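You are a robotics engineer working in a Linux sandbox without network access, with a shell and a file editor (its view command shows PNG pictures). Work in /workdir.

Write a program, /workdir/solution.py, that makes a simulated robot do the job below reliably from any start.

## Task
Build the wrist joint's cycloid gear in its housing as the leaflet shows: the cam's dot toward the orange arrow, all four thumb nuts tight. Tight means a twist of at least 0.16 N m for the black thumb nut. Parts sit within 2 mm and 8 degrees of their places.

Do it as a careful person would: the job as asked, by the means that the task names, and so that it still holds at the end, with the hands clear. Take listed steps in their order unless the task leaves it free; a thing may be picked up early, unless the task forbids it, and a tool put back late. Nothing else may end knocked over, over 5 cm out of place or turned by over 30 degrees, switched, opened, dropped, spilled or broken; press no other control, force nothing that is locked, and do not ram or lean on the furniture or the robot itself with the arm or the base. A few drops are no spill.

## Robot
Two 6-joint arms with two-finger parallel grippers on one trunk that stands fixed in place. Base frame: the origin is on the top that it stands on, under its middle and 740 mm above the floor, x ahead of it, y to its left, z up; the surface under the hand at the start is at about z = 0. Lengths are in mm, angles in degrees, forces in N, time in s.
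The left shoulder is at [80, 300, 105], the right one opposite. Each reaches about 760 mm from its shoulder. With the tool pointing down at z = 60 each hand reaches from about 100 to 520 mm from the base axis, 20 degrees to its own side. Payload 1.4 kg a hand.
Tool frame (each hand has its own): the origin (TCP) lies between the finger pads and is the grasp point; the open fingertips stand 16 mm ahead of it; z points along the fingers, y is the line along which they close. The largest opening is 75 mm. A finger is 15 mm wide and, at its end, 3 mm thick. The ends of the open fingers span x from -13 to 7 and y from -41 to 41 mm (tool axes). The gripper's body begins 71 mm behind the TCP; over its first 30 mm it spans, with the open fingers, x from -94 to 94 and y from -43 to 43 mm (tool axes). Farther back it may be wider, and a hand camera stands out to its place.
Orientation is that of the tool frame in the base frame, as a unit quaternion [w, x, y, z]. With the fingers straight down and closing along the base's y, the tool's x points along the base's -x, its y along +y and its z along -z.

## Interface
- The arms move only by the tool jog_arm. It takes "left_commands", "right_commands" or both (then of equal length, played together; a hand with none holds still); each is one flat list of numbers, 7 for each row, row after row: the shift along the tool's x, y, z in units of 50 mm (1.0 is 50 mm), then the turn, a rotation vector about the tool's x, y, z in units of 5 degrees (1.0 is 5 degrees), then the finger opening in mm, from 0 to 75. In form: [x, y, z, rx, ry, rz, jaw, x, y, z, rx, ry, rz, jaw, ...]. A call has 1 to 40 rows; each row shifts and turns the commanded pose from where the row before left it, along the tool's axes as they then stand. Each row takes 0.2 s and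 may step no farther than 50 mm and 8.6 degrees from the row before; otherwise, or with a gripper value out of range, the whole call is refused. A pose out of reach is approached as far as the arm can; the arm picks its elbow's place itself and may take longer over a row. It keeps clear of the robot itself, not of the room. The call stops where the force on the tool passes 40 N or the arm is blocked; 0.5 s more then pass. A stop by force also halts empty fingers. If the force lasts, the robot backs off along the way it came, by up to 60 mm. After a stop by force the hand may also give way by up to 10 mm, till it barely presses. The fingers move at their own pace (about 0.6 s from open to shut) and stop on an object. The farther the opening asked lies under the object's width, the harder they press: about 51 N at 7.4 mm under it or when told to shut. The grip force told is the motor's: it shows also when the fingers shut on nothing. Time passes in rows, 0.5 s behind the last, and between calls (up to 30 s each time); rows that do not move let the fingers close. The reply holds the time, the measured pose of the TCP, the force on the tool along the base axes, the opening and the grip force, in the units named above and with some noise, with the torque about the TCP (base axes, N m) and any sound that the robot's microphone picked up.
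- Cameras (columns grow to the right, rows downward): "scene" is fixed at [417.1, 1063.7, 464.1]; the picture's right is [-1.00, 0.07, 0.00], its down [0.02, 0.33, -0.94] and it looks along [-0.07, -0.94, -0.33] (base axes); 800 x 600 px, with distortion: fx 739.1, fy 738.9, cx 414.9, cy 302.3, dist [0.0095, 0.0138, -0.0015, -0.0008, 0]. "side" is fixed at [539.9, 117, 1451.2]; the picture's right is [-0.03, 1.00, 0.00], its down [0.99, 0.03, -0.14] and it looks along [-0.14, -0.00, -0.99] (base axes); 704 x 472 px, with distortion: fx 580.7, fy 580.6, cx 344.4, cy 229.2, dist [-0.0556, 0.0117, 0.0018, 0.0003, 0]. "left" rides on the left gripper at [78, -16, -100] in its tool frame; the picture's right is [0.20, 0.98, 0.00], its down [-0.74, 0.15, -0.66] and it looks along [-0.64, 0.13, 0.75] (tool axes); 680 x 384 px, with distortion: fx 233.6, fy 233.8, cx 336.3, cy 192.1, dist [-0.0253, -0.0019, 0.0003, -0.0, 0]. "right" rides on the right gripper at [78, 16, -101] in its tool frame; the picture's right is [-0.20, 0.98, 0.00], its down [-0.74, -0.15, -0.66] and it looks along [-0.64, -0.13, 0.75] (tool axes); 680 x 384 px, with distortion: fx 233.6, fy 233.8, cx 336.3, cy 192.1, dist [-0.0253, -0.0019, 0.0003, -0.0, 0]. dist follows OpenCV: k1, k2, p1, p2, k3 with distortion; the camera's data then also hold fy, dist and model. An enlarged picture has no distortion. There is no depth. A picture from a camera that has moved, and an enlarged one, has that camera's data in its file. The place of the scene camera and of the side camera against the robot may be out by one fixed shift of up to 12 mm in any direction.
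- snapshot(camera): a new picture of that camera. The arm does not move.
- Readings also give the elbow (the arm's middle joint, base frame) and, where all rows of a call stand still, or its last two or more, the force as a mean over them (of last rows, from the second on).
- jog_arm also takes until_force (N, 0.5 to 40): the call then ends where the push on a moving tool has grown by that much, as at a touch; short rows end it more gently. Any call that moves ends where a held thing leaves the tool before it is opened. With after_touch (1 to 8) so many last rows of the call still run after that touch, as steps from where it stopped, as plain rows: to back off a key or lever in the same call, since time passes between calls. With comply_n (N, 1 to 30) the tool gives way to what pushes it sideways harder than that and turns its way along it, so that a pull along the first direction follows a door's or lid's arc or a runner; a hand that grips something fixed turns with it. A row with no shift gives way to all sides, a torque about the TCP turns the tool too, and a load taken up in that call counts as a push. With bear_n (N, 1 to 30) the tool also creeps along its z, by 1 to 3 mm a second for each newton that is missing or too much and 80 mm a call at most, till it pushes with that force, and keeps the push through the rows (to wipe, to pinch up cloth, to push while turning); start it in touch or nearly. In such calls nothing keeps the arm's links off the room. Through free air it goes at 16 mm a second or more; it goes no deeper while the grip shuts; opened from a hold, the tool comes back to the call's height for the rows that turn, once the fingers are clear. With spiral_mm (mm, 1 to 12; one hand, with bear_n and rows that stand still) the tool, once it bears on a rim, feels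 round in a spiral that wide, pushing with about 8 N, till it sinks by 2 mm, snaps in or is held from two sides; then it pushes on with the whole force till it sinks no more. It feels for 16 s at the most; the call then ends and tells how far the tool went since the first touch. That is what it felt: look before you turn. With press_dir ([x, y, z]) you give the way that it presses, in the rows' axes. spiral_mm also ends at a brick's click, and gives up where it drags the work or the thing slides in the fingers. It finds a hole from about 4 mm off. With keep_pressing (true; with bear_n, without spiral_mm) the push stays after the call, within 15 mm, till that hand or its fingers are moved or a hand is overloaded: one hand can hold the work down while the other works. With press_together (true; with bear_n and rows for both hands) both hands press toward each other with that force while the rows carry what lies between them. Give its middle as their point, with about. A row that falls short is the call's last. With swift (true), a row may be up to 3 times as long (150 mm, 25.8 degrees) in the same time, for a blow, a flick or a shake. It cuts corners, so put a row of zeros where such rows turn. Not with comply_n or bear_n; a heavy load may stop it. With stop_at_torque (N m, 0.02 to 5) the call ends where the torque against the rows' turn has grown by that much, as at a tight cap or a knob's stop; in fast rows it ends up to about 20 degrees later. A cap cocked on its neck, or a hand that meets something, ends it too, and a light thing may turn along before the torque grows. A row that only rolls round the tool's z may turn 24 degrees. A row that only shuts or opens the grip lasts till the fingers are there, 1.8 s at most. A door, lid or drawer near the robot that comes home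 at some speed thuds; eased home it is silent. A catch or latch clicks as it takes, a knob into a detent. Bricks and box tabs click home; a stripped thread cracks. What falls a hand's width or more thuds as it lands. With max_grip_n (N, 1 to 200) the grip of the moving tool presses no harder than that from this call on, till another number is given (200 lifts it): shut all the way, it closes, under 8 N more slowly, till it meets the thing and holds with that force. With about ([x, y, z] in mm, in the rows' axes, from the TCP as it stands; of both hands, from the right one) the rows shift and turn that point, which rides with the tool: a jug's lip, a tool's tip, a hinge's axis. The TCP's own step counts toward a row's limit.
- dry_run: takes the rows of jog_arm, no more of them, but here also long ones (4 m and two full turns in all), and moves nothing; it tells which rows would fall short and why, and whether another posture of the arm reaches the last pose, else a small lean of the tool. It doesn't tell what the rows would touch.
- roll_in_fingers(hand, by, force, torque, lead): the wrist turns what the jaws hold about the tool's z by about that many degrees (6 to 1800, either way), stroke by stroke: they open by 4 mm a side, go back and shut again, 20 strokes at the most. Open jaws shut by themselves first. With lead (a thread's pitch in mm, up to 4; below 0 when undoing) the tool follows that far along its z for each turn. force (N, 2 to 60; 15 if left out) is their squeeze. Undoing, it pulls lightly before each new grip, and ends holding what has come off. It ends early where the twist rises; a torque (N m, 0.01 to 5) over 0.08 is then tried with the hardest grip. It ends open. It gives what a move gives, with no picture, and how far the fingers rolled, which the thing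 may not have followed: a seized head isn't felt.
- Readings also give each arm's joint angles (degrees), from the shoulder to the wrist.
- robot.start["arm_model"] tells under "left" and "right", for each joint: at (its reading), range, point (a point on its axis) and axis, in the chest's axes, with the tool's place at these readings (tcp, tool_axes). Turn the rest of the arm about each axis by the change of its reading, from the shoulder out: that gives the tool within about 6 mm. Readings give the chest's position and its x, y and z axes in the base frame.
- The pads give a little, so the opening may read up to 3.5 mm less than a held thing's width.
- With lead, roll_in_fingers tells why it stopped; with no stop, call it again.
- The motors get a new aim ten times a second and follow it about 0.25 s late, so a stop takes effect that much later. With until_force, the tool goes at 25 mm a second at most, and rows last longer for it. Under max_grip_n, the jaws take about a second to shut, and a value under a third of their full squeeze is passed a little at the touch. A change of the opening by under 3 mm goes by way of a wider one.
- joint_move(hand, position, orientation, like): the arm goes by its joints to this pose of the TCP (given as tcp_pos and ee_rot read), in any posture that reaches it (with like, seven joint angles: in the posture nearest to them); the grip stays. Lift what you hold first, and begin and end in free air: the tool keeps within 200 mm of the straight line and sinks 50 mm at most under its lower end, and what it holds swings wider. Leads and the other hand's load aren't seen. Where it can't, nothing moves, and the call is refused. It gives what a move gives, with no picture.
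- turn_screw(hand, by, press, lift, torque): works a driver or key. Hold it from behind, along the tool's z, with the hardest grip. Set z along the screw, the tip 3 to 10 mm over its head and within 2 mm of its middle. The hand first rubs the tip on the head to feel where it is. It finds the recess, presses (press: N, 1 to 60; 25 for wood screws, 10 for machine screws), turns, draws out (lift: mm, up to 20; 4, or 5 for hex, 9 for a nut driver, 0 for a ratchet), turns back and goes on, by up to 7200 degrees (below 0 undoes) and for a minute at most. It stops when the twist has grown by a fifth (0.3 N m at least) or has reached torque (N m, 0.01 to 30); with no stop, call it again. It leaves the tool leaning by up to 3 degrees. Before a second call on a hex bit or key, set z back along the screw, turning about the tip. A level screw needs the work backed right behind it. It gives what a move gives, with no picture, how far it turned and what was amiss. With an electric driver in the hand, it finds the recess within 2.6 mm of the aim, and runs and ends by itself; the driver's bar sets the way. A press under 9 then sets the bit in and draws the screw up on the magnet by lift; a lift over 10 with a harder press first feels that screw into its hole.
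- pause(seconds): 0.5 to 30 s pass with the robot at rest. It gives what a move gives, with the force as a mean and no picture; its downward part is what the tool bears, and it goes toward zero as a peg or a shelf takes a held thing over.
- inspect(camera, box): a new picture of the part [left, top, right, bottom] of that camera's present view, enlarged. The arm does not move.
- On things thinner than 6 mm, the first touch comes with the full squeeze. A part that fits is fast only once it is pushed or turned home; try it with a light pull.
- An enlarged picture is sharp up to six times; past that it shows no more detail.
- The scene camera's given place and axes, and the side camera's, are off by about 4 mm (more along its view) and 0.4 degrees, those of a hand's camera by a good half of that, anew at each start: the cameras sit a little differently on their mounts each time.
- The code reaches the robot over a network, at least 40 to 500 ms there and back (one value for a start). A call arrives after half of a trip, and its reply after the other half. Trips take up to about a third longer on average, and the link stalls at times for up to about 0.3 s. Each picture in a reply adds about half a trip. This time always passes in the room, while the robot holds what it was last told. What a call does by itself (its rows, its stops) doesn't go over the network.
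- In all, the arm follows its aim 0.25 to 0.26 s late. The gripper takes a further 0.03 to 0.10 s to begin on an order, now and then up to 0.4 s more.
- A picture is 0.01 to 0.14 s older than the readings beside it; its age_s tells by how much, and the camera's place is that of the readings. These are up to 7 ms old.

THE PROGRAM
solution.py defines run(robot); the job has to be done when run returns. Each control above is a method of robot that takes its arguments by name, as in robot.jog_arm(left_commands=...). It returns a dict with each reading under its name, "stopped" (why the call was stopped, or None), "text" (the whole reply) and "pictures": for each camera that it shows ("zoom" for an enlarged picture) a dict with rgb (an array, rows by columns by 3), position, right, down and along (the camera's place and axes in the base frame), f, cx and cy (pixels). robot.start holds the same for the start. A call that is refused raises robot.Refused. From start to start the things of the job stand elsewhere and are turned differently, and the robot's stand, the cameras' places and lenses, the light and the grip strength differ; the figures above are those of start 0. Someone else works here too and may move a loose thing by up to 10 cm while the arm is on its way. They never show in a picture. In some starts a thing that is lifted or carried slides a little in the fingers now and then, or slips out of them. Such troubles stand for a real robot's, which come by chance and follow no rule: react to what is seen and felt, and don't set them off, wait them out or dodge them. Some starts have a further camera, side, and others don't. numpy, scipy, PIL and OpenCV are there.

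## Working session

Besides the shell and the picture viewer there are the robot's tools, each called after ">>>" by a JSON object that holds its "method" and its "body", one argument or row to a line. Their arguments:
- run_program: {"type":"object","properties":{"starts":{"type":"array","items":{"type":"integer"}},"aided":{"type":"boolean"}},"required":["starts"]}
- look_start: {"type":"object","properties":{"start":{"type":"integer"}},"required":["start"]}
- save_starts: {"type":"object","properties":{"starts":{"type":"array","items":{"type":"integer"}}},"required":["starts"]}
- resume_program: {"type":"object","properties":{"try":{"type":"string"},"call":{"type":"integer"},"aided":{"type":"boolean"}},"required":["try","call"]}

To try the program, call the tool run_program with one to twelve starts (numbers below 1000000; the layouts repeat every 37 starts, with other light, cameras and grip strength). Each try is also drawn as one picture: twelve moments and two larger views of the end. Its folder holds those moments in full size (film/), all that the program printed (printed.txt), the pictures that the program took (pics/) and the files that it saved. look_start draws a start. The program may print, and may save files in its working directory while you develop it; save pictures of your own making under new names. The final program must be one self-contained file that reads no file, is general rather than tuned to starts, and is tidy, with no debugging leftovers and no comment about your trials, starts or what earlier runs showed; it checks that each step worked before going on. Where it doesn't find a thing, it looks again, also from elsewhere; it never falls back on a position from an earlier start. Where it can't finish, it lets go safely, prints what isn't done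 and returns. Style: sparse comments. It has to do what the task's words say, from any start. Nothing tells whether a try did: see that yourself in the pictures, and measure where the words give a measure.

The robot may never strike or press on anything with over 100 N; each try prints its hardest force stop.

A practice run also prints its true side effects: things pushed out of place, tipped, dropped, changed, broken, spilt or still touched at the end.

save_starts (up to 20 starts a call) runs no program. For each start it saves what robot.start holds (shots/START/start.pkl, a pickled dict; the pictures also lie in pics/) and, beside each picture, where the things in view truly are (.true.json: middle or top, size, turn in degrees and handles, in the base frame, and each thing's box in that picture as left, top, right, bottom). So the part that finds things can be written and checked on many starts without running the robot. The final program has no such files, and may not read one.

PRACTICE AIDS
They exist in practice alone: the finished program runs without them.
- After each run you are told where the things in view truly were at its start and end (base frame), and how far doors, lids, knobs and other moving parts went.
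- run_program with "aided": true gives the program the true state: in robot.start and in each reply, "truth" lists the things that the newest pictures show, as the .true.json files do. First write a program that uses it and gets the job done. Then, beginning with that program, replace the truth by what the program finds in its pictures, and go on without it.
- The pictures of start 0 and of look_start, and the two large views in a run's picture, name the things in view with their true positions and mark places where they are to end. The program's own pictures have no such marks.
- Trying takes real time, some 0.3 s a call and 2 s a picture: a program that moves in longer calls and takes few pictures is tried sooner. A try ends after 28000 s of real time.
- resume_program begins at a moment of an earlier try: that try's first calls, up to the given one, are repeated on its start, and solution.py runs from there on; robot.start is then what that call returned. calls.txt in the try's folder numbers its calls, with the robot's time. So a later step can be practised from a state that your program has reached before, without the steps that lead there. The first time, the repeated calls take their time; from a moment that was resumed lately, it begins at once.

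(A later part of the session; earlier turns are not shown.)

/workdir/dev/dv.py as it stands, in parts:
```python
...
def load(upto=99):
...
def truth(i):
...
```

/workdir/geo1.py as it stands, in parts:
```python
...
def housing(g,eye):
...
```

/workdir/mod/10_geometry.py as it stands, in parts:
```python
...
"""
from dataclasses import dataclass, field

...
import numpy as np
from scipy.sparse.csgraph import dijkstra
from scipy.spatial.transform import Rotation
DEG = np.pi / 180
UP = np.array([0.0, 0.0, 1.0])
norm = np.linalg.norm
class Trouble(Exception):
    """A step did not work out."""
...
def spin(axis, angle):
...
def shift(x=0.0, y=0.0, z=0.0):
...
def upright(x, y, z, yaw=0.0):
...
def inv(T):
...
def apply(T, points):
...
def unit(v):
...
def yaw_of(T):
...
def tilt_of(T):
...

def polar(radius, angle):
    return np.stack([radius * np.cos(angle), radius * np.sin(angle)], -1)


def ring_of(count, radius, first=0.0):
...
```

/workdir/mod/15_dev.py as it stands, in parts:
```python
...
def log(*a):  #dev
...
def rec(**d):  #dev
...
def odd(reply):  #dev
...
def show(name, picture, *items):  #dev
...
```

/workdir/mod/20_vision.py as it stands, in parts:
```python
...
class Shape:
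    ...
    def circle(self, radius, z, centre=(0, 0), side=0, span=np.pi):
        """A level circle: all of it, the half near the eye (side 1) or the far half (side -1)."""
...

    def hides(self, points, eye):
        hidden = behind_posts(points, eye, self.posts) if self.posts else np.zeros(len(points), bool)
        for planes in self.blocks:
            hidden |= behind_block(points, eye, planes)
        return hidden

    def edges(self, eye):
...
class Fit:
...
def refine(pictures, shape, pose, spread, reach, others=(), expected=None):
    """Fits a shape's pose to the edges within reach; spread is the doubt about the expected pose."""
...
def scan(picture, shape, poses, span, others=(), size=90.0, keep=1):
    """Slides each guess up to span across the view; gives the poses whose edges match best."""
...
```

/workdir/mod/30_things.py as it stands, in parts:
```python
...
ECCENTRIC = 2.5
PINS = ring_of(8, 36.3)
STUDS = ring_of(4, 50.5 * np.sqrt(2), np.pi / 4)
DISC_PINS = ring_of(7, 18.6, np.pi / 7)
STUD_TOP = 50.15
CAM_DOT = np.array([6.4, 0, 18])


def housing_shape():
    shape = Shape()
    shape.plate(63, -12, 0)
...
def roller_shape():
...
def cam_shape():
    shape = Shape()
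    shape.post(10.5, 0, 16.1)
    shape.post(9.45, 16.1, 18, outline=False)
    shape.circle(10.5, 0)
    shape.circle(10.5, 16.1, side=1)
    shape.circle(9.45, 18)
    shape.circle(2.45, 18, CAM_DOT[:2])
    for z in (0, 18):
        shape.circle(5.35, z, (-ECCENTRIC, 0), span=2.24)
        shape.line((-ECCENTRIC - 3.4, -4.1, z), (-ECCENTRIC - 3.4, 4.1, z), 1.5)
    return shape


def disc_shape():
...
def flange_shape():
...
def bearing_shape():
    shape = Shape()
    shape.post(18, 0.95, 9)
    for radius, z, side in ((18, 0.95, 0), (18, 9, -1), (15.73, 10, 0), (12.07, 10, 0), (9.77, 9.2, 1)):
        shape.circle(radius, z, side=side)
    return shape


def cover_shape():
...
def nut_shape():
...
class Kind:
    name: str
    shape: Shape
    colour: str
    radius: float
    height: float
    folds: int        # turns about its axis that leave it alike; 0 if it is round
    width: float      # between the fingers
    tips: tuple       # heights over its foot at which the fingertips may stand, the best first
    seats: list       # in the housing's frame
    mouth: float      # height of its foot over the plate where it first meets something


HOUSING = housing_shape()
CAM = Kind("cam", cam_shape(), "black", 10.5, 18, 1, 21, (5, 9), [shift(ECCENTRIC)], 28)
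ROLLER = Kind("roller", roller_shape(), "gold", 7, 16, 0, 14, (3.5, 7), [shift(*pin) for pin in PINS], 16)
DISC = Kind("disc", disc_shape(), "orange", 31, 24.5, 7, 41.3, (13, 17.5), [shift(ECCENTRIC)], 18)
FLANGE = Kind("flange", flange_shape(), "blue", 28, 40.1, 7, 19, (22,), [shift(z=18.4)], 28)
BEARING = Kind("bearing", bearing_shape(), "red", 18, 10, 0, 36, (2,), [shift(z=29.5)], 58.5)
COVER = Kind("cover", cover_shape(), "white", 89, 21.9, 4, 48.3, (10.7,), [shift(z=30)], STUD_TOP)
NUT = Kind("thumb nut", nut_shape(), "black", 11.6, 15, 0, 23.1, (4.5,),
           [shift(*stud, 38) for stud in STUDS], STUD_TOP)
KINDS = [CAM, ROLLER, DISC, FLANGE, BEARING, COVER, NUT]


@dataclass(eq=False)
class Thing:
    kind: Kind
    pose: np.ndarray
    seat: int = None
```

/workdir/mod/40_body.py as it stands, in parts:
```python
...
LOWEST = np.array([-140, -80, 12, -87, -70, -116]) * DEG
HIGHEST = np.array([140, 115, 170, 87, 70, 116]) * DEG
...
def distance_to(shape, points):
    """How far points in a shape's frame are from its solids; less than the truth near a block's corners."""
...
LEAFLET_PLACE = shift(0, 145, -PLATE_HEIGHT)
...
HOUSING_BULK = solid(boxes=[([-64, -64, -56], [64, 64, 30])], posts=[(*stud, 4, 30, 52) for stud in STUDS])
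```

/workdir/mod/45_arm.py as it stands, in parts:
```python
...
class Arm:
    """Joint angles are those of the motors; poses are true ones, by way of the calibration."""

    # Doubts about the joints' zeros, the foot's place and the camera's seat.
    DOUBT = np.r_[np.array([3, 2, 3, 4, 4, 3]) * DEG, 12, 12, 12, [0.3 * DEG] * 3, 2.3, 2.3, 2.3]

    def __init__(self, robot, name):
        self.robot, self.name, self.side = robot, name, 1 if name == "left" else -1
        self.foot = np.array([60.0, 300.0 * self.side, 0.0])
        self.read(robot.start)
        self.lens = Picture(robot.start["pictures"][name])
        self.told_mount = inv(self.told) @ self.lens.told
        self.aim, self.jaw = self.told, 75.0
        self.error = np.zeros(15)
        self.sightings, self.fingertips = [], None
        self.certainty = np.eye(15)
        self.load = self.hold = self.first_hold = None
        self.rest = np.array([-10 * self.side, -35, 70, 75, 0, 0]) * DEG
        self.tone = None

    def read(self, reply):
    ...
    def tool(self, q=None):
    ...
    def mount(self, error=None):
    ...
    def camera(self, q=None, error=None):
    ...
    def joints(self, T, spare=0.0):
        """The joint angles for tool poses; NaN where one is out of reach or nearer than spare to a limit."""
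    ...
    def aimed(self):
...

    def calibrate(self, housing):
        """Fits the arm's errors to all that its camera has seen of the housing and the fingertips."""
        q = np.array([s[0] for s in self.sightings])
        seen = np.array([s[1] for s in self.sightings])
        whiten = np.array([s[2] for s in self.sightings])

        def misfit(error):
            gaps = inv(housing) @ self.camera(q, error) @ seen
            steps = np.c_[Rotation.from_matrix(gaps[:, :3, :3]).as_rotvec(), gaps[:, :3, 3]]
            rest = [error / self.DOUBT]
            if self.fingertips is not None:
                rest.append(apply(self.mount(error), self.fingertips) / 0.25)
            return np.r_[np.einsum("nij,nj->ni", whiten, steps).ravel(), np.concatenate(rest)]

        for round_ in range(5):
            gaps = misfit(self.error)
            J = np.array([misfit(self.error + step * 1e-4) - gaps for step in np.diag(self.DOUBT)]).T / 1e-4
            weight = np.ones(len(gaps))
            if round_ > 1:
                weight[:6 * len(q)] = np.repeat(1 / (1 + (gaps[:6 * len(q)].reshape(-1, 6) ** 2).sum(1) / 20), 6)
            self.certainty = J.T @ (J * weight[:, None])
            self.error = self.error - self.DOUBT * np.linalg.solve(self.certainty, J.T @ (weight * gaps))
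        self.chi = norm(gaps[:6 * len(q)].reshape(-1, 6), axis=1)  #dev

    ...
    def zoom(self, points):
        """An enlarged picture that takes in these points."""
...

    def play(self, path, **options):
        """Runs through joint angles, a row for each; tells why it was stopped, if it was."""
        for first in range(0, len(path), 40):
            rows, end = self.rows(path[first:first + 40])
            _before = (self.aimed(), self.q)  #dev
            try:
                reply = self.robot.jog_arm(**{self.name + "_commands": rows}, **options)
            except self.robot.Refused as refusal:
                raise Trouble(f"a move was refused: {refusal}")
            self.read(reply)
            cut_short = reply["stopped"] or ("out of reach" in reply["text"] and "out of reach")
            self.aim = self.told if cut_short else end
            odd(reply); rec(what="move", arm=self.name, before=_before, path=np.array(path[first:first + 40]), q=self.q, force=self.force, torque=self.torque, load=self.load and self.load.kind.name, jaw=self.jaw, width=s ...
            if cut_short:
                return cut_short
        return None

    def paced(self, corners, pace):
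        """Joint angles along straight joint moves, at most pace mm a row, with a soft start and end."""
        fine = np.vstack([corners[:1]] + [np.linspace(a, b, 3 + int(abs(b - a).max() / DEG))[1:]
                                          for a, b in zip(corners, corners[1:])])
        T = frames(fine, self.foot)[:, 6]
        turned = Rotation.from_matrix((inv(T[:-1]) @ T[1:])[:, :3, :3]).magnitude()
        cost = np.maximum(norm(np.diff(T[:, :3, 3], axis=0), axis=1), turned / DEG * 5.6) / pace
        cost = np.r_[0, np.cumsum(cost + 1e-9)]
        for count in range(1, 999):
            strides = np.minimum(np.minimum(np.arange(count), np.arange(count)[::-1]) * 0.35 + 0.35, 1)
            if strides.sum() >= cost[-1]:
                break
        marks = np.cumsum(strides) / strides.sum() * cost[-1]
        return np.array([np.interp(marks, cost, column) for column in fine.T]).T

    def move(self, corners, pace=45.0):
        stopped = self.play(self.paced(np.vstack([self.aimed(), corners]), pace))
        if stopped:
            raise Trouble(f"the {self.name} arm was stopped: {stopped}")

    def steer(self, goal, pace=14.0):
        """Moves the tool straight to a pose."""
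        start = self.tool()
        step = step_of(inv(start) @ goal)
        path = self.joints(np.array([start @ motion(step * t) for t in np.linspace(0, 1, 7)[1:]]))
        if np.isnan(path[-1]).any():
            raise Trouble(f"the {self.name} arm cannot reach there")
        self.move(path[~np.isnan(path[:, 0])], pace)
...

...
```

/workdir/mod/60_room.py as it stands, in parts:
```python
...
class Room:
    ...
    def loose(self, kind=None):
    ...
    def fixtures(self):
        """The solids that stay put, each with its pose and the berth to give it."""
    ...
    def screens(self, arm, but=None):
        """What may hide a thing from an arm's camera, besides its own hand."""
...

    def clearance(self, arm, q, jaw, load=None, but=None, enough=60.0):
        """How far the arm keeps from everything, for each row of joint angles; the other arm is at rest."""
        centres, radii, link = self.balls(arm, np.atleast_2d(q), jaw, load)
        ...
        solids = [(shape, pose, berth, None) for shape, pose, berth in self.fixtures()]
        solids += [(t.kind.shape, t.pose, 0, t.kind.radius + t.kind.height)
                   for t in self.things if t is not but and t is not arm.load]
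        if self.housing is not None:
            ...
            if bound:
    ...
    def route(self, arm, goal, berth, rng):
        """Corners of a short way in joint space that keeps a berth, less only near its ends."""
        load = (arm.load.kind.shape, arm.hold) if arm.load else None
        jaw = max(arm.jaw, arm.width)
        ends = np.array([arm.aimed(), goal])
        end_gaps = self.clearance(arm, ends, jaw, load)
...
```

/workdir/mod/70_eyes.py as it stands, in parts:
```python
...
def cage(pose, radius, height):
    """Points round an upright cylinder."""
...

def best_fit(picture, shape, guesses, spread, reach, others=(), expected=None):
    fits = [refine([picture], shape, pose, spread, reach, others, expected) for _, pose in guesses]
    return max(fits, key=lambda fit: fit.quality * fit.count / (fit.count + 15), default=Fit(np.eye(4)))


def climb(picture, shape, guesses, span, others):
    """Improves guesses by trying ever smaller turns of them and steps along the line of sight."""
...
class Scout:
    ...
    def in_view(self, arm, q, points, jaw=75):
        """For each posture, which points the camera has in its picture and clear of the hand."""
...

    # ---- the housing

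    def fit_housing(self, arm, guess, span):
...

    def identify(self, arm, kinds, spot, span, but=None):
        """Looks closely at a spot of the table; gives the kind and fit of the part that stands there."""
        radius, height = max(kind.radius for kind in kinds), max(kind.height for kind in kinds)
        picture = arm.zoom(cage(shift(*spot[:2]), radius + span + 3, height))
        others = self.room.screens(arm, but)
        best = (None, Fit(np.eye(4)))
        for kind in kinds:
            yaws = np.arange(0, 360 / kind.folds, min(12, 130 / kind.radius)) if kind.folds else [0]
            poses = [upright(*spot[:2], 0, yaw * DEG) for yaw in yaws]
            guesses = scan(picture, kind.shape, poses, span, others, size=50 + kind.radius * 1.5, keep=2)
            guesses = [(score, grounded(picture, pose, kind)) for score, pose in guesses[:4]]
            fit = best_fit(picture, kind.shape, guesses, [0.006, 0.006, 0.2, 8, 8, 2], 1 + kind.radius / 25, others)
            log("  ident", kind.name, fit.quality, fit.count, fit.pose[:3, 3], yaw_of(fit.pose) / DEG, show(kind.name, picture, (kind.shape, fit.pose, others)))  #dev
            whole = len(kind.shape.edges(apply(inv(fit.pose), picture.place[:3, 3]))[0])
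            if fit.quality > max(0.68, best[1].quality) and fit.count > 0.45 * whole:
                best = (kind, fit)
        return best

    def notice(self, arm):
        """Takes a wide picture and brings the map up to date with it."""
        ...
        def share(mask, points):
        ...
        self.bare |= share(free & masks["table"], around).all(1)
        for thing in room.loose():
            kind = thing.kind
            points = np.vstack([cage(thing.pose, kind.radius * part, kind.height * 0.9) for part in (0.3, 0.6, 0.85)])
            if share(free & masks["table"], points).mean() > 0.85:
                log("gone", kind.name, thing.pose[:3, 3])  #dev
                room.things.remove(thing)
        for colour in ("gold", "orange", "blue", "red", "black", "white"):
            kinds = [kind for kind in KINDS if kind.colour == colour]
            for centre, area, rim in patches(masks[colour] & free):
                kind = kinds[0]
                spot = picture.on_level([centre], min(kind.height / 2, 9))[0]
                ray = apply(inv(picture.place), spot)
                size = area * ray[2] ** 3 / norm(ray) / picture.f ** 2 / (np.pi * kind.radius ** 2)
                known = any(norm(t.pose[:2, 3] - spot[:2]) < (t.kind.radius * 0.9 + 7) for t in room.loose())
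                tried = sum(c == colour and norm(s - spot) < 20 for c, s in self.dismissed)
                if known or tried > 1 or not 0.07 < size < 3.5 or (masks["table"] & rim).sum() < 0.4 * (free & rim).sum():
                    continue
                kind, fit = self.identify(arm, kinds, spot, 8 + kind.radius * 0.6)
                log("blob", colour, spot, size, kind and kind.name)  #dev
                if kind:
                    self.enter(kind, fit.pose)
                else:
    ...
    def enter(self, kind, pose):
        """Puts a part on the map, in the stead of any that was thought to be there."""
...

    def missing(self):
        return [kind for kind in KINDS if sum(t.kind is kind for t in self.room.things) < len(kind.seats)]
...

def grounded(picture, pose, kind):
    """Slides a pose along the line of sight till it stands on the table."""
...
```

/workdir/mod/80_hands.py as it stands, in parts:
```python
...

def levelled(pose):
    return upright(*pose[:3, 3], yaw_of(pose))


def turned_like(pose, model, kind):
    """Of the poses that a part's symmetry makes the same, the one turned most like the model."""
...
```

View /workdir/v/a.png

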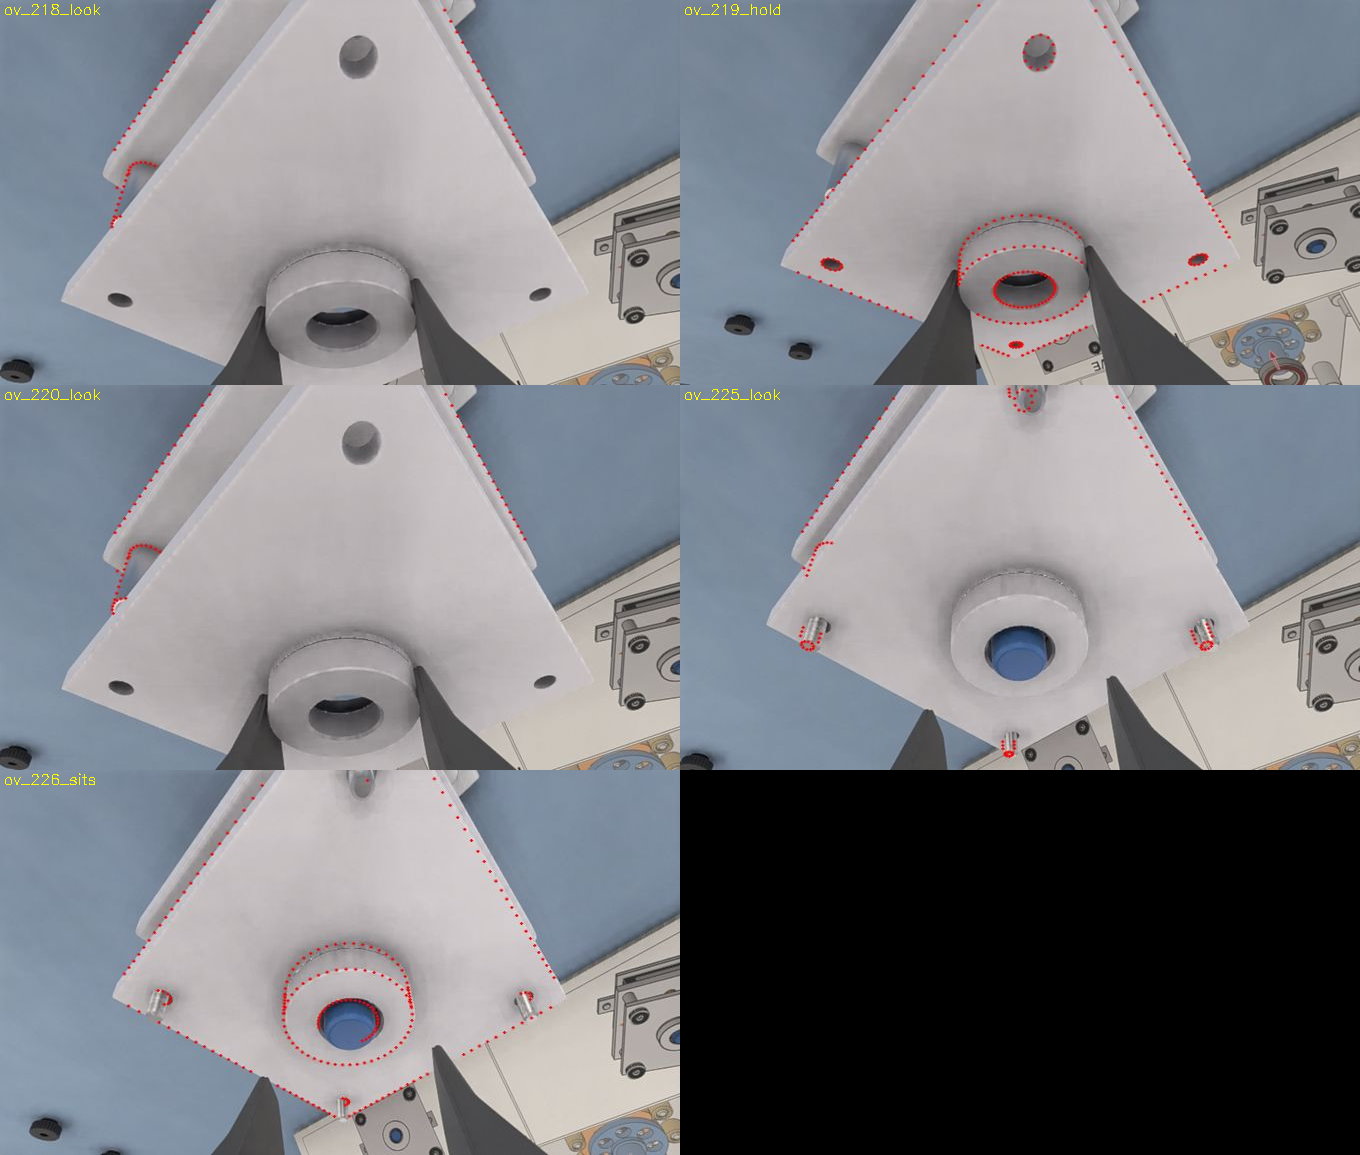

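```bash
cd /workdir && cp -r mod /tmp/mod_012 && python3 - <<'EOF'
def sub(p,a,b,n=1):
    s=open(p).read(); assert a in s,(p,a); open(p,'w').write(s.replace(a,b) if n==0 else s.replace(a,b,n))
def cut(p,a,b,new):
    s=open(p).read(); i=s.index(a); j=len(s) if b is None else s.index(b,i); open(p,'w').write(s[:i]+new+s[j:])
sub('mod/10_geometry.py',"from dataclasses import dataclass, field","from dataclasses import dataclass")
sub('mod/10_geometry.py',"def polar(",'''def levelled(pose):
    return upright(*pose[:3, 3], yaw_of(pose))


def polar(''')
sub('mod/20_vision.py',"    def hides(self, points, eye):",'''    def add(self, other, z):
        """Takes in another shape, raised by z."""
        self.samples = np.r_[self.samples, other.samples + z * np.eye(9)[2]]
        self.walls += [(x, y, radius, bottom + z, top + z) for x, y, radius, bottom, top in other.walls]
        self.posts += [(x, y, radius, bottom + z, top + z) for x, y, radius, bottom, top in other.posts]
        self.blocks += [planes @ shift(z=-z) for planes in other.blocks]
        return self

    def hides(self, points, eye):''')
p='mod/30_things.py'
sub(p,"for radius, z, side in ((18, 0.95, 0), (18, 9, -1), (15.73, 10, 0), (12.07, 10, 0), (9.77, 9.2, 1)):\n        shape.circle(radius, z, side=side)\n",
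"for radius, z, side in ((18, 0.95, 0), (18, 9, -1), (9.77, 9.2, 1)):\n        shape.circle(radius, z, side=side)\n    for radius, z in ((15.73, 10), (12.07, 10), (15.73, 0), (12.07, 0)):\n        shape.circle(radius, z)\n")
sub(p,"STUD_TOP = 50.15\n","STUD_TOP = 50.15\nCOVER_SEAT = 30.0\nNUT_SEAT = 38.0\nNUT_TRAVEL = 6.5\nTHREAD_PITCH = 1.0\n")
sub(p,"CAM_DOT = np.array([6.4, 0, 18])\n","")
sub(p,"CAM_DOT[:2]","(6.4, 0)")
cut(p,"    mouth: float",None,'''    mouth: float      # height of its foot over the plate where it first meets something
    lies: tuple       # tilts in degrees at which it can lie after a fall

    def lowest(self, poses):
        return (poses[..., 2, :3] @ self.shape.samples[:, :3].T).min(-1) + poses[..., 2, 3]

    def middle(self, pose):
        return apply(pose, UP * self.height / 2)

    def waist(self, pose):
        """The point of its axis that comes between the pads."""
        return apply(pose, UP * (self.tips[0] + 5))

    def resting(self, spot, tilt, heading, turn=0.0):
        pose = upright(*spot[:2], 0, heading) @ spin(1, tilt) @ upright(0, 0, -self.height / 2, turn)
        return shift(z=-self.lowest(pose)) @ pose


HOUSING = housing_shape()
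CLOSED_HOUSING = housing_shape().add(cover_shape(), COVER_SEAT)
CAM = Kind("cam", cam_shape(), "black", 10.5, 18, 1, 21, (5, 9), [shift(ECCENTRIC)], 28, (90, 180))
ROLLER = Kind("roller", roller_shape(), "gold", 7, 16, 0, 14, (3.5, 7), [shift(*pin) for pin in PINS], 16, (90,))
DISC = Kind("disc", disc_shape(), "orange", 31, 24.5, 7, 41.3, (13, 17.5), [shift(ECCENTRIC)], 18, ())
FLANGE = Kind("flange", flange_shape(), "blue", 28, 40.1, 7, 19, (22,), [shift(z=18.4)], 28, (120,))
BEARING = Kind("bearing", bearing_shape(), "red", 18, 10, 0, 36, (2,), [shift(z=29.5)], 58.5, (90,))
COVER = Kind("cover", cover_shape(), "white", 89, 21.9, 4, 48.2, (10.7,), [shift(z=COVER_SEAT)], STUD_TOP, ())
NUT = Kind("thumb nut", nut_shape(), "black", 11.6, 15, 0, 23.1, (4.5,),
           [shift(*STUDS[k], NUT_SEAT + NUT_TRAVEL) for k in (0, 2, 1, 3)], STUD_TOP, (90, 180))
KINDS = [CAM, ROLLER, DISC, FLANGE, BEARING, COVER, NUT]


@dataclass(eq=False)
class Thing:
    kind: Kind
    pose: np.ndarray
    seat: int = None
    moves: int = 0
    tight: bool = False

    def middle(self):
        return self.kind.middle(self.pose)

    def on_table(self):
        return self.kind.lowest(self.pose) < 1


''')
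p='mod/45_arm.py'
sub(p,"[0.3 * DEG] * 3, 2.3, 2.3, 2.3]","[0.3 * DEG] * 3, 2.3, 2.3, 3.5]")
sub(p,"        self.tone = None\n","")
sub(p,'''    def calibrate(self, housing):''','''    def holds(self, kind):
        return -4.5 < self.width - kind.width < 3

    def calibrate(self, housing):''')
cut(p,"    def play(self","    def paced",'''    def play(self, path):
        """Runs through joint angles, a row for each."""
        for first in range(0, len(path), 40):
            rows, end = self.rows(path[first:first + 40])
            _before = (self.aimed(), self.q)  #dev
            try:
                reply = self.robot.jog_arm(**{self.name + "_commands": rows})
            except self.robot.Refused as refusal:
                raise Trouble(f"a move was refused: {refusal}")
            self.read(reply)
            self.aim = end
            odd(reply); rec(what="move", arm=self.name, before=_before, path=np.array(path[first:first + 40]), q=self.q, force=self.force, torque=self.torque, load=self.load and self.load.kind.name, jaw=self.jaw, width=self.width)  #dev
            if reply["stopped"] or "out of reach" in reply["text"]:
                self.aim_anew(reply)
                raise Trouble(f"the {self.name} arm was stopped: {reply['stopped'] or 'out of reach'}")

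    def aim_anew(self, reply):
        """After a call was cut short, sets the commanded pose to a known one."""
        self.aim = self.told
        wanted = shift(z=3) @ self.told
        try:
            self.read(self.robot.joint_move(hand=self.name, position=wanted[:3, 3].tolist(),
                                            orientation=np.roll(Rotation.from_matrix(wanted[:3, :3]).as_quat(), 1).tolist(),
                                            like=list(reply[self.name + "_joint angles"])))
            self.aim = wanted
            odd(self.reply); log("ANEW", (self.aimed() - self.q) / DEG)  #dev
        except self.robot.Refused as refusal:
            print(f"the {self.name} arm stays as it is: {refusal}")

''')
cut(p,"        stopped = self.play(self.paced","    def steer",'''        self.play(self.paced(np.vstack([self.aimed(), corners]), pace))

''')
p='mod/60_room.py'
sub(p,"def clearance(self, arm, q, jaw, load=None, but=None, enough=60.0):","def clearance(self, arm, q, jaw, load=None, enough=60.0):")
sub(p,"""        solids += [(t.kind.shape, t.pose, 0, t.kind.radius + t.kind.height)
                   for t in self.things if t is not but and t is not arm.load]""","""        solids += [(t.kind.shape, t.pose, 0, t.kind.radius + t.kind.height) for t in self.things if t is not arm.load]""")
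p='mod/70_eyes.py'
sub(p,"    # ---- the housing\n",'''    def vantage(self, arm, tool, points, screens, share):
        """The nearest posture, with the tool turned as given, from which that share of the points shows."""
        steps = np.array([(0, 0, z) for z in (0, 35, 80)]
                         + [(*step, z) for far in (25, 50, 90) for step in ring_of(8, far) for z in (0, 35, 80)])
        steps = steps[np.argsort(norm(steps, axis=1))]
        best = (-np.inf, arm.joints(tool))
        for step, q in zip(steps, arm.joints(shift(*steps.T) @ tool, 2 * DEG)):
            score = share - 0.002 * norm(step)
            if score <= best[0]:
                break
            if np.isnan(q).any() or (step.any() and self.room.clearance(arm, q, arm.jaw, arm.cargo())[0] < 7):
                continue
            shown, eye = self.in_view(arm, q[None], points, arm.jaw)[0], arm.camera(q)[:3, 3]
            for shape, pose in screens + ([(arm.load.kind.shape, arm.tool(q) @ arm.hold)] if arm.load else []):
                shown &= ~shape.hides(apply(inv(pose), points), apply(inv(pose), eye))
            best = max(best, (score - max(share - shown.mean(), 0), q), key=lambda option: option[0])
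        return best[1]

    # ---- the housing
''')
sub('mod/45_arm.py','''    def holds(self''','''    def cargo(self):
        return (self.load.kind.shape, self.hold) if self.load else None

    def holds(self''')
sub('mod/60_room.py',"        load = (arm.load.kind.shape, arm.hold) if arm.load else None\n        jaw = max(arm.jaw, arm.width)\n","        load, jaw = arm.cargo(), max(arm.jaw, arm.width)\n")
cut(p,"    def identify(","    def notice",'''    def identify(self, arm, kinds, spot, span, but=None):
        """Looks closely at a spot of the table; gives the kind and pose of the part that is there."""
        radius, height = max(kind.radius for kind in kinds), max(kind.height for kind in kinds)
        picture = arm.zoom(cage(shift(*spot[:2]), radius + span + 3, height))
        others = self.room.screens(arm, but)
        best = (0.68, None, None)
        for tilt, kind in sorted(((tilt, kind) for kind in kinds for tilt in (0, *kind.lies)), key=lambda pair: pair[0]):
            if tilt and best[0] > 0.93:
                break
            fit = fit_resting(picture, kind, spot, tilt * DEG, span, others)
            log("  ident", kind.name, tilt, fit.quality, fit.count, fit.pose[:3, 3], yaw_of(fit.pose) / DEG, show(kind.name + "_%d" % tilt, picture, (kind.shape, fit.pose, others)))  #dev
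            whole = len(kind.shape.edges(apply(inv(fit.pose), picture.place[:3, 3]))[0])
            if fit.quality - 0.04 * bool(tilt) > best[0] and fit.count > 0.45 * whole:
                best = (fit.quality, kind, fit.pose)
        return best[1:]

''')
sub(p,'''                log("gone", kind.name, thing.pose[:3, 3])  #dev
                room.things.remove(thing)''','''                self.lose(thing)''')
sub(p,"if share(free & masks[\"table\"], points).mean() > 0.85:","if thing.on_table() and share(free & masks[\"table\"], points).mean() > 0.85:")
sub(p,"known = any(norm(t.pose[:2, 3] - spot[:2]) < (t.kind.radius * 0.9 + 7) for t in room.loose())","known = any(norm((t.middle() - spot)[:2]) < t.kind.radius * 0.9 + 7 for t in room.loose())")
sub(p,"kind, fit = self.identify(arm, kinds, spot, 8 + kind.radius * 0.6)","kind, pose = self.identify(arm, kinds, spot, 8 + kind.radius * 0.6)")
sub(p,"self.enter(kind, fit.pose)","self.enter(kind, pose)")
cut(p,"        for thing in room.loose():\n            if norm(thing.pose[:2, 3] - pose[:2, 3])","    def missing",'''        for thing in room.loose():
            if norm((thing.middle() - kind.middle(pose))[:2]) < max(kind.radius, thing.kind.radius) * 0.65 + 4:
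                room.things.remove(thing)
        room.things.append(Thing(kind, shift(z=-kind.lowest(pose)) @ pose))

    def lose(self, thing):
        """Takes a part off the map, and with it what was known of the table round it."""
        log("LOST", thing.kind.name, thing.pose[:3, 3])  #dev
        self.room.things.remove(thing)
        away = norm((self.cells - thing.middle())[:, :2], axis=1)
        self.looks[away < 260] = self.looks[away < 260].clip(None, 0)
        self.looks[away < 130] = -1
        self.bare[away < 260] = False
        self.dismissed = []

''')
cut(p,"def grounded(",None,'')
sub(p,"def climb(",'''def fit_resting(picture, kind, spot, tilt, span, others):
    """The best fit of a part that rests on the table at this tilt, up to span from the spot."""
    lying = 0 < tilt < np.pi
    turns = np.arange(0, 360 / kind.folds, 90 if lying else min(12, 130 / kind.radius)) if kind.folds else [0]
    poses = [kind.resting(spot, tilt, heading * DEG, turn * DEG)
             for heading in (range(0, 360, 15) if lying else [0]) for turn in turns]
    fits = [Fit(np.eye(4))]
    for _, pose in scan(picture, kind.shape, poses, span, others, size=50 + kind.radius * 1.5, keep=2)[:6 if lying else 4]:
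        ray = kind.middle(pose) - picture.place[:3, 3]
        pose = shift(*-ray * kind.lowest(pose) / ray[2]) @ pose
        vertical = np.outer(pose[2, :3], pose[2, :3])
        doubt = block_diag(0.006 ** 2 * np.eye(3) + 0.02 * (vertical + np.outer(UP, UP)), 64 * np.eye(3) - 60 * vertical)
        fits.append(refine([picture], kind.shape, pose, doubt, 1 + kind.radius / 25, others))
    fit = max(fits, key=merit)
    axis = fit.pose[:3, 2]
    level = kind.resting((0, 0), tilt, np.arctan2(axis[1], axis[0]) if lying else 0.0)
    level = level @ spin(2, yaw_of(inv(level) @ fit.pose))
    fit.pose = shift(*kind.middle(fit.pose) - kind.middle(level)) @ level
    return fit


def climb(''')
sub(p,"    return max(fits, key=lambda fit: fit.quality * fit.count / (fit.count + 15), default=Fit(np.eye(4)))","    return max(fits, key=merit, default=Fit(np.eye(4)))")
sub(p,"def best_fit(",'''def merit(fit):
    return fit.quality * fit.count / (fit.count + 15)


def best_fit(''')
sub('mod/10_geometry.py',"from scipy.sparse","from scipy.linalg import block_diag\nfrom scipy.sparse")
EOF
cat > mod/75_plan.py <<'EOF'
# ---------------------------------------------------------------- choosing grasps

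PITCHES = np.array([-24, -12, 0, 10, 18, 26, 34, 42, 50]) * DEG
ALL_PITCHES = np.arange(-36, 53, 4) * DEG
HOVER = 42.0
SPARE_OPENING = 10.0


def grasp(tip, pitch, turn, offset=0.0):
    """The tool's pose in a level frame under a part, with the lowest corner of the fingertips at the height tip."""
    height = tip + 5 * np.cos(pitch) + 6.5 * abs(np.sin(pitch))
    return spin(2, turn) @ shift(offset, 0, height) @ spin(1, np.pi - pitch) @ shift(-0.5, 0, -11)


def stands(pose):
    return tilt_of(pose) < 30 * DEG


def footing(kind, pose):
    """The frame in which the grasps on a part are given."""
    if stands(pose):
        return pose
    heading = np.arctan2(pose[1, 2], pose[0, 2]) if tilt_of(pose) < 170 * DEG else 0.0
    return upright(*kind.waist(pose)[:2], kind.lowest(pose), heading)


def grasps(kind, pitches=PITCHES, offsets=(0,), tips=None):
    """Rows of grasps that go evenly round a standing part, and how ill each suits for setting it in."""
    count = {DISC: 7, FLANGE: 35}.get(kind, 36)
    turns = np.arange(count) * 2 * np.pi / count
    # The disc is taken by two of its pins, as its rim has to go between the rollers.
    sides = ((0, DISC_PINS[1, 0]), (np.pi, -DISC_PINS[1, 0])) if kind is DISC else ((0, 0),)
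    options, unsuited = [], []
    for (rank, tip), pitch, offset, (first, ahead) in product(enumerate(tips or kind.tips), pitches, offsets, sides):
        options.append(grasp(tip, pitch, first + turns, ahead + offset))
        # With a corner of the cover toward it, the camera still sees two edges of the housing.
        blinded = 2 * np.cos(2 * turns) ** 2 * (kind is COVER)
        unsuited.append(0.8 * rank + abs(offset) + ((pitch / DEG - (20 if kind is COVER else 10)) / 18) ** 2 + blinded)
    return np.array(options), np.array(unsuited)


def makeshift_grasps(kind, pose):
    """Grasps that will do for moving a part about on the table, and how ill each suits for standing it up."""
    if stands(pose):
        options, unsuited = grasps(kind, ALL_PITCHES, (0, -3, 3), (*kind.tips, kind.height - 5.5))
        return options, 0.3 * unsuited
    tip = max(2.5, kind.waist(pose)[2] - kind.lowest(pose) - 7)
    turns = np.arange(0, 360, 180 if tilt_of(pose) < 170 * DEG else 15) * DEG
    options = np.array([grasp(tip, pitch, turns) for pitch in ALL_PITCHES])
    holds = inv(footing(kind, pose) @ options) @ pose
    left = np.min([tilt_of(grasp(0, pitch, 0) @ holds) for pitch in ALL_PITCHES[1:-1]], 0)
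    return options, (left - left.min()) / (3 * DEG)


def backed_off(tools, distance):
    """Tool poses drawn back, halfway between upward and along the fingers."""
    return shift(*np.moveaxis(unit(UP - tools[..., :3, 2]) * distance, -1, 0)) @ tools


def alike(costs, kind):
    """For each grasp, the least cost among those that the part's symmetry makes the same."""
    count = costs.shape[-1]
    folds = kind.folds or count
    return np.tile(costs.reshape(*costs.shape[:-1], folds, count // folds).min(-2), folds)


@dataclass
class Plan:
    cost: float = np.inf
    arm: Arm = None
    thing: Thing = None
    grasp: np.ndarray = None
    direct: bool = False
    spare: float = SPARE_OPENING


def cheapest(*plans):
    return min(plans, key=lambda plan: plan.cost, default=Plan())


class Planner(Scout):
    def effort(self, arm, path, jaw):
        """What it costs to lead the tool along path (stages by poses)."""
        q = arm.joints(path.reshape(len(path), -1, 4, 4), 2.5 * DEG)
        cost = np.full(q.shape[1], np.inf)
        rows = np.nonzero(~np.isnan(q).any((0, 2)))[0]
        if len(rows):
            rows = rows[self.room.clearance(arm, q[0, rows], jaw, enough=2) > 0.8]
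        if len(rows):
            q = q[:, rows]
            gap = np.min([self.room.clearance(arm, stage, jaw, enough=9) for stage in q[1:]], 0)
            spare = np.minimum(q - LOWEST, HIGHEST - q).min((0, 2))
            cost[rows] = (np.where(gap > 1.5, (6 / gap.clip(1.5) - 1).clip(0) * 1.5, np.inf)
                          + (q[0, :, 4] / (35 * DEG)) ** 2 + 0.4 * (q[0, :, 5] / (90 * DEG)) ** 2
                          + (1 - spare / (8 * DEG)).clip(0))
        return cost.reshape(path.shape[1:-2])

    def table_effort(self, arm, tools, jaw):
        """The cost of coming down to these poses and leaving them; more where the housing blocks the view."""
        path = np.array([backed_off(tools, distance) for distance in (0, 5, 20, HOVER)])
        back = inv(self.room.housing)
        eyes, tips = (path[-1] @ arm.mount())[..., :3, 3], (tools @ shift(z=14))[..., :3, 3]
        sight = apply(back, np.linspace(tips, eyes, 14)[1:].reshape(-1, 3))
        blind = (distance_to(HOUSING_BULK, sight) < 0).reshape(13, *tools.shape[:-2]).any(0)
        return self.effort(arm, path, jaw) + 2.5 * blind

    def take_effort(self, thing, options, spare):
        tools, jaw = footing(thing.kind, thing.pose) @ options, thing.kind.width + spare
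        if thing.on_table():
            return np.array([self.table_effort(arm, tools, jaw) for arm in self.arms])
        return np.array([self.seat_effort(arm, tools, jaw, HOVER) for arm in self.arms])

    def seat_effort(self, arm, tools, jaw, rise):
        return self.effort(arm, np.array([shift(z=z) @ tools for z in (0, 4, rise / 3, rise * 2 / 3, rise)]), jaw)

    def free_spots(self, arm, thing, count):
        """Places of the table, seen to be bare, where a part may be put down within easy reach."""
        room = self.room
        gaps = np.full(len(self.cells), 45.0)
        solids = [f[:2] for f in room.fixtures()] + [(t.kind.shape, t.pose) for t in room.loose() if t is not thing]
        for shape, pose in solids:
            gaps = np.minimum(gaps, distance_to(shape, apply(inv(pose), self.cells + 3 * UP)) - thing.kind.radius)
        beside = distance_to(HOUSING_BULK, apply(inv(room.housing), self.cells + 3 * UP)) - thing.kind.radius
        gaps = np.minimum(gaps, beside - 25)
        home = min(self.arms, key=lambda other: norm(other.foot - room.housing[:3, 3]))
        score = gaps / 12 - norm(self.cells - thing.middle(), axis=1) / 250
        score -= ((norm(self.cells - home.foot, axis=1) - 330) / 150) ** 2
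        score -= ((norm(self.cells - arm.foot, axis=1) - 400) / 220) ** 2
        score[~self.bare | (gaps < 10) | (self.cells[:, 0] < 60)] = -np.inf
        spots = []
        while len(spots) < count and np.isfinite(score.max()):
            spots.append(self.cells[score.argmax()])
            score[norm(self.cells - spots[-1], axis=1) < 70] = -np.inf
        return spots

    def best_of(self, thing, options, costs, direct=False, spare=SPARE_OPENING):
        arm, row, column = np.unravel_index(costs.argmin(), costs.shape)
        return Plan(costs.min(), self.arms[arm], thing, options[row, column], direct, spare)

    def plan_move(self, thing):
        """The best way to take a part up so as to put it down elsewhere on the table."""
        plan = Plan()
        if stands(thing.pose):
            options, unsuited = grasps(thing.kind)
            plan = self.best_of(thing, options, self.take_effort(thing, options, SPARE_OPENING) + 0.2 * unsuited)
        options, unsuited = makeshift_grasps(thing.kind, thing.pose)
        for spare, extra in ((SPARE_OPENING, 1), (6, 4)):
            if plan.cost > extra + 5:
                costs = self.take_effort(thing, options, spare) + unsuited + extra
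                plan = cheapest(plan, self.best_of(thing, options, costs, spare=spare))
        return plan

    def plan(self, thing, seat):
        """The best way to bring a part to its seat: at once, or by way of another place on the table."""
        kind = thing.kind
        options, unsuited = grasps(kind)
        target = self.room.housing @ kind.seats[seat]
        fit = np.array([self.seat_effort(arm, target @ options, kind.width + 5, hover_height(kind, seat))
                        + (norm(arm.foot - target[:3, 3]) / 450) ** 3 for arm in self.arms])
        fit = alike(fit, kind) + unsuited
        plan, detour = Plan(), fit.min() + 3.5 + 3 * thing.moves
        if stands(thing.pose):
            plan = self.best_of(thing, options, self.take_effort(thing, options, SPARE_OPENING) + fit, True)
        if plan.cost > detour:
            move = self.plan_move(thing)
            move.cost += detour
            plan = cheapest(plan, move)
        return plan


def hover_height(kind, seat):
    """How far over its seat a part is clear of all that stands on the housing."""
    return (BEARING.mouth if kind in (BEARING, COVER, NUT) else STUD_TOP) + 9 - kind.seats[seat][2, 3]


EOF
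sed -i 's/^from dataclasses import dataclass$/from dataclasses import dataclass\nfrom itertools import product/' mod/10_geometry.py
cat > dev/plan.py <<'EOF'
from dv import *
S=load(75); from sol_75 import *
G=pickle.load(open('gt.pkl','rb'))
class R: pass
NAMES={'eccentric cam':CAM,'bronze roller':ROLLER,'cycloid disc':DISC,'output flange':FLANGE,'ball bearing':BEARING,'gear cover':COVER,'black thumb nut':NUT}
def make(st,cls=Planner):
    r=R(); r.start=pickle.load(open(f'/workdir/shots/{st}/start.pkl','rb')); P=cls(r); room=P.room
    H=G[st][0]; room.housing=upright(H[0,3],H[1,3],56,yaw_of(H)); x=(inv(H)@G[st][1])[0,3]; room.leaflet=room.housing@LEAFLET_PLACE@shift(x)
    for t in truth(st):
        room.things.append(Thing(NAMES[t['name']],upright(*t['centre'][:2],0,t.get('turn_deg',t.get('yaw',0))*DEG)))
    P.bare[:]=(abs(apply(inv(room.housing),P.cells))[:,:2]<(450,290)).all(1)
    for a in P.arms: a.q=a.rest
    return P
if __name__=='__main__':
  for st in map(int,sys.argv[1:]):
    P=make(st); room=P.room; out=[]; t0=time.time(); nrel=0
    for kind in KINDS:
        for seat in range(len(kind.seats)):
            L=room.loose(kind)
            if not L: continue
            th=min(L,key=lambda t:norm(t.pose[:2,3]-room.housing[:2,3])); p=P.plan(th,seat); nrel+=not p.direct
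            d=min(norm(th.pose[:3,3]-a.foot) for a in P.arms); h=abs(apply(inv(room.housing),th.pose[:3,3])[:2]).max()
            if p.cost>11: out.append('%s:%.0f%s(d%d h%d)'%(kind.name[:3],p.cost,'*'*(not p.direct)+'s'*(p.spare<10),d,h))
            th.seat=seat; th.pose=room.housing@kind.seats[seat]
    print(st,'%.0fs'%(time.time()-t0),'rel',nrel,*out,flush=True)
EOF
cd dev; (python3 plan.py $(seq 0 2 36) > /tmp/p0.txt 2>&1 &  sleep 2; python3 plan.py $(seq 1 2 35) > /tmp/p1.txt 2>&1; wait); sort -n /tmp/p0.txt /tmp/p1.txt
```

```text
0 21s rel 1
1 27s rel 0
2 28s rel 0
3 23s rel 0
4 19s rel 1
5 22s rel 1 rol:12*(d411 h69)
6 14s rel 1
7 16s rel 1
8 13s rel 0
9 20s rel 2
10 16s rel 1
11 21s rel 1
12 26s rel 0
13 17s rel 0
14 17s rel 0
15 19s rel 2
16 14s rel 0
17 20s rel 0
18 19s rel 0 thu:inf(d731 h330)
19 16s rel 2
20 21s rel 1
21 21s rel 0 thu:inf(d710 h364)
22 25s rel 0
23 21s rel 1 thu:inf(d702 h330)
24 18s rel 0
25 18s rel 1
26 12s rel 0
27 17s rel 0 bea:inf(d693 h406)
28 18s rel 0 bea:inf(d720 h358)
29 20s rel 0
30 18s rel 0
31 16s rel 0
32 23s rel 0 thu:inf(d499 h94)
33 16s rel 0
34 16s rel 0 dis:inf(d706 h269)
35 16s rel 0
36 15s rel 0
```

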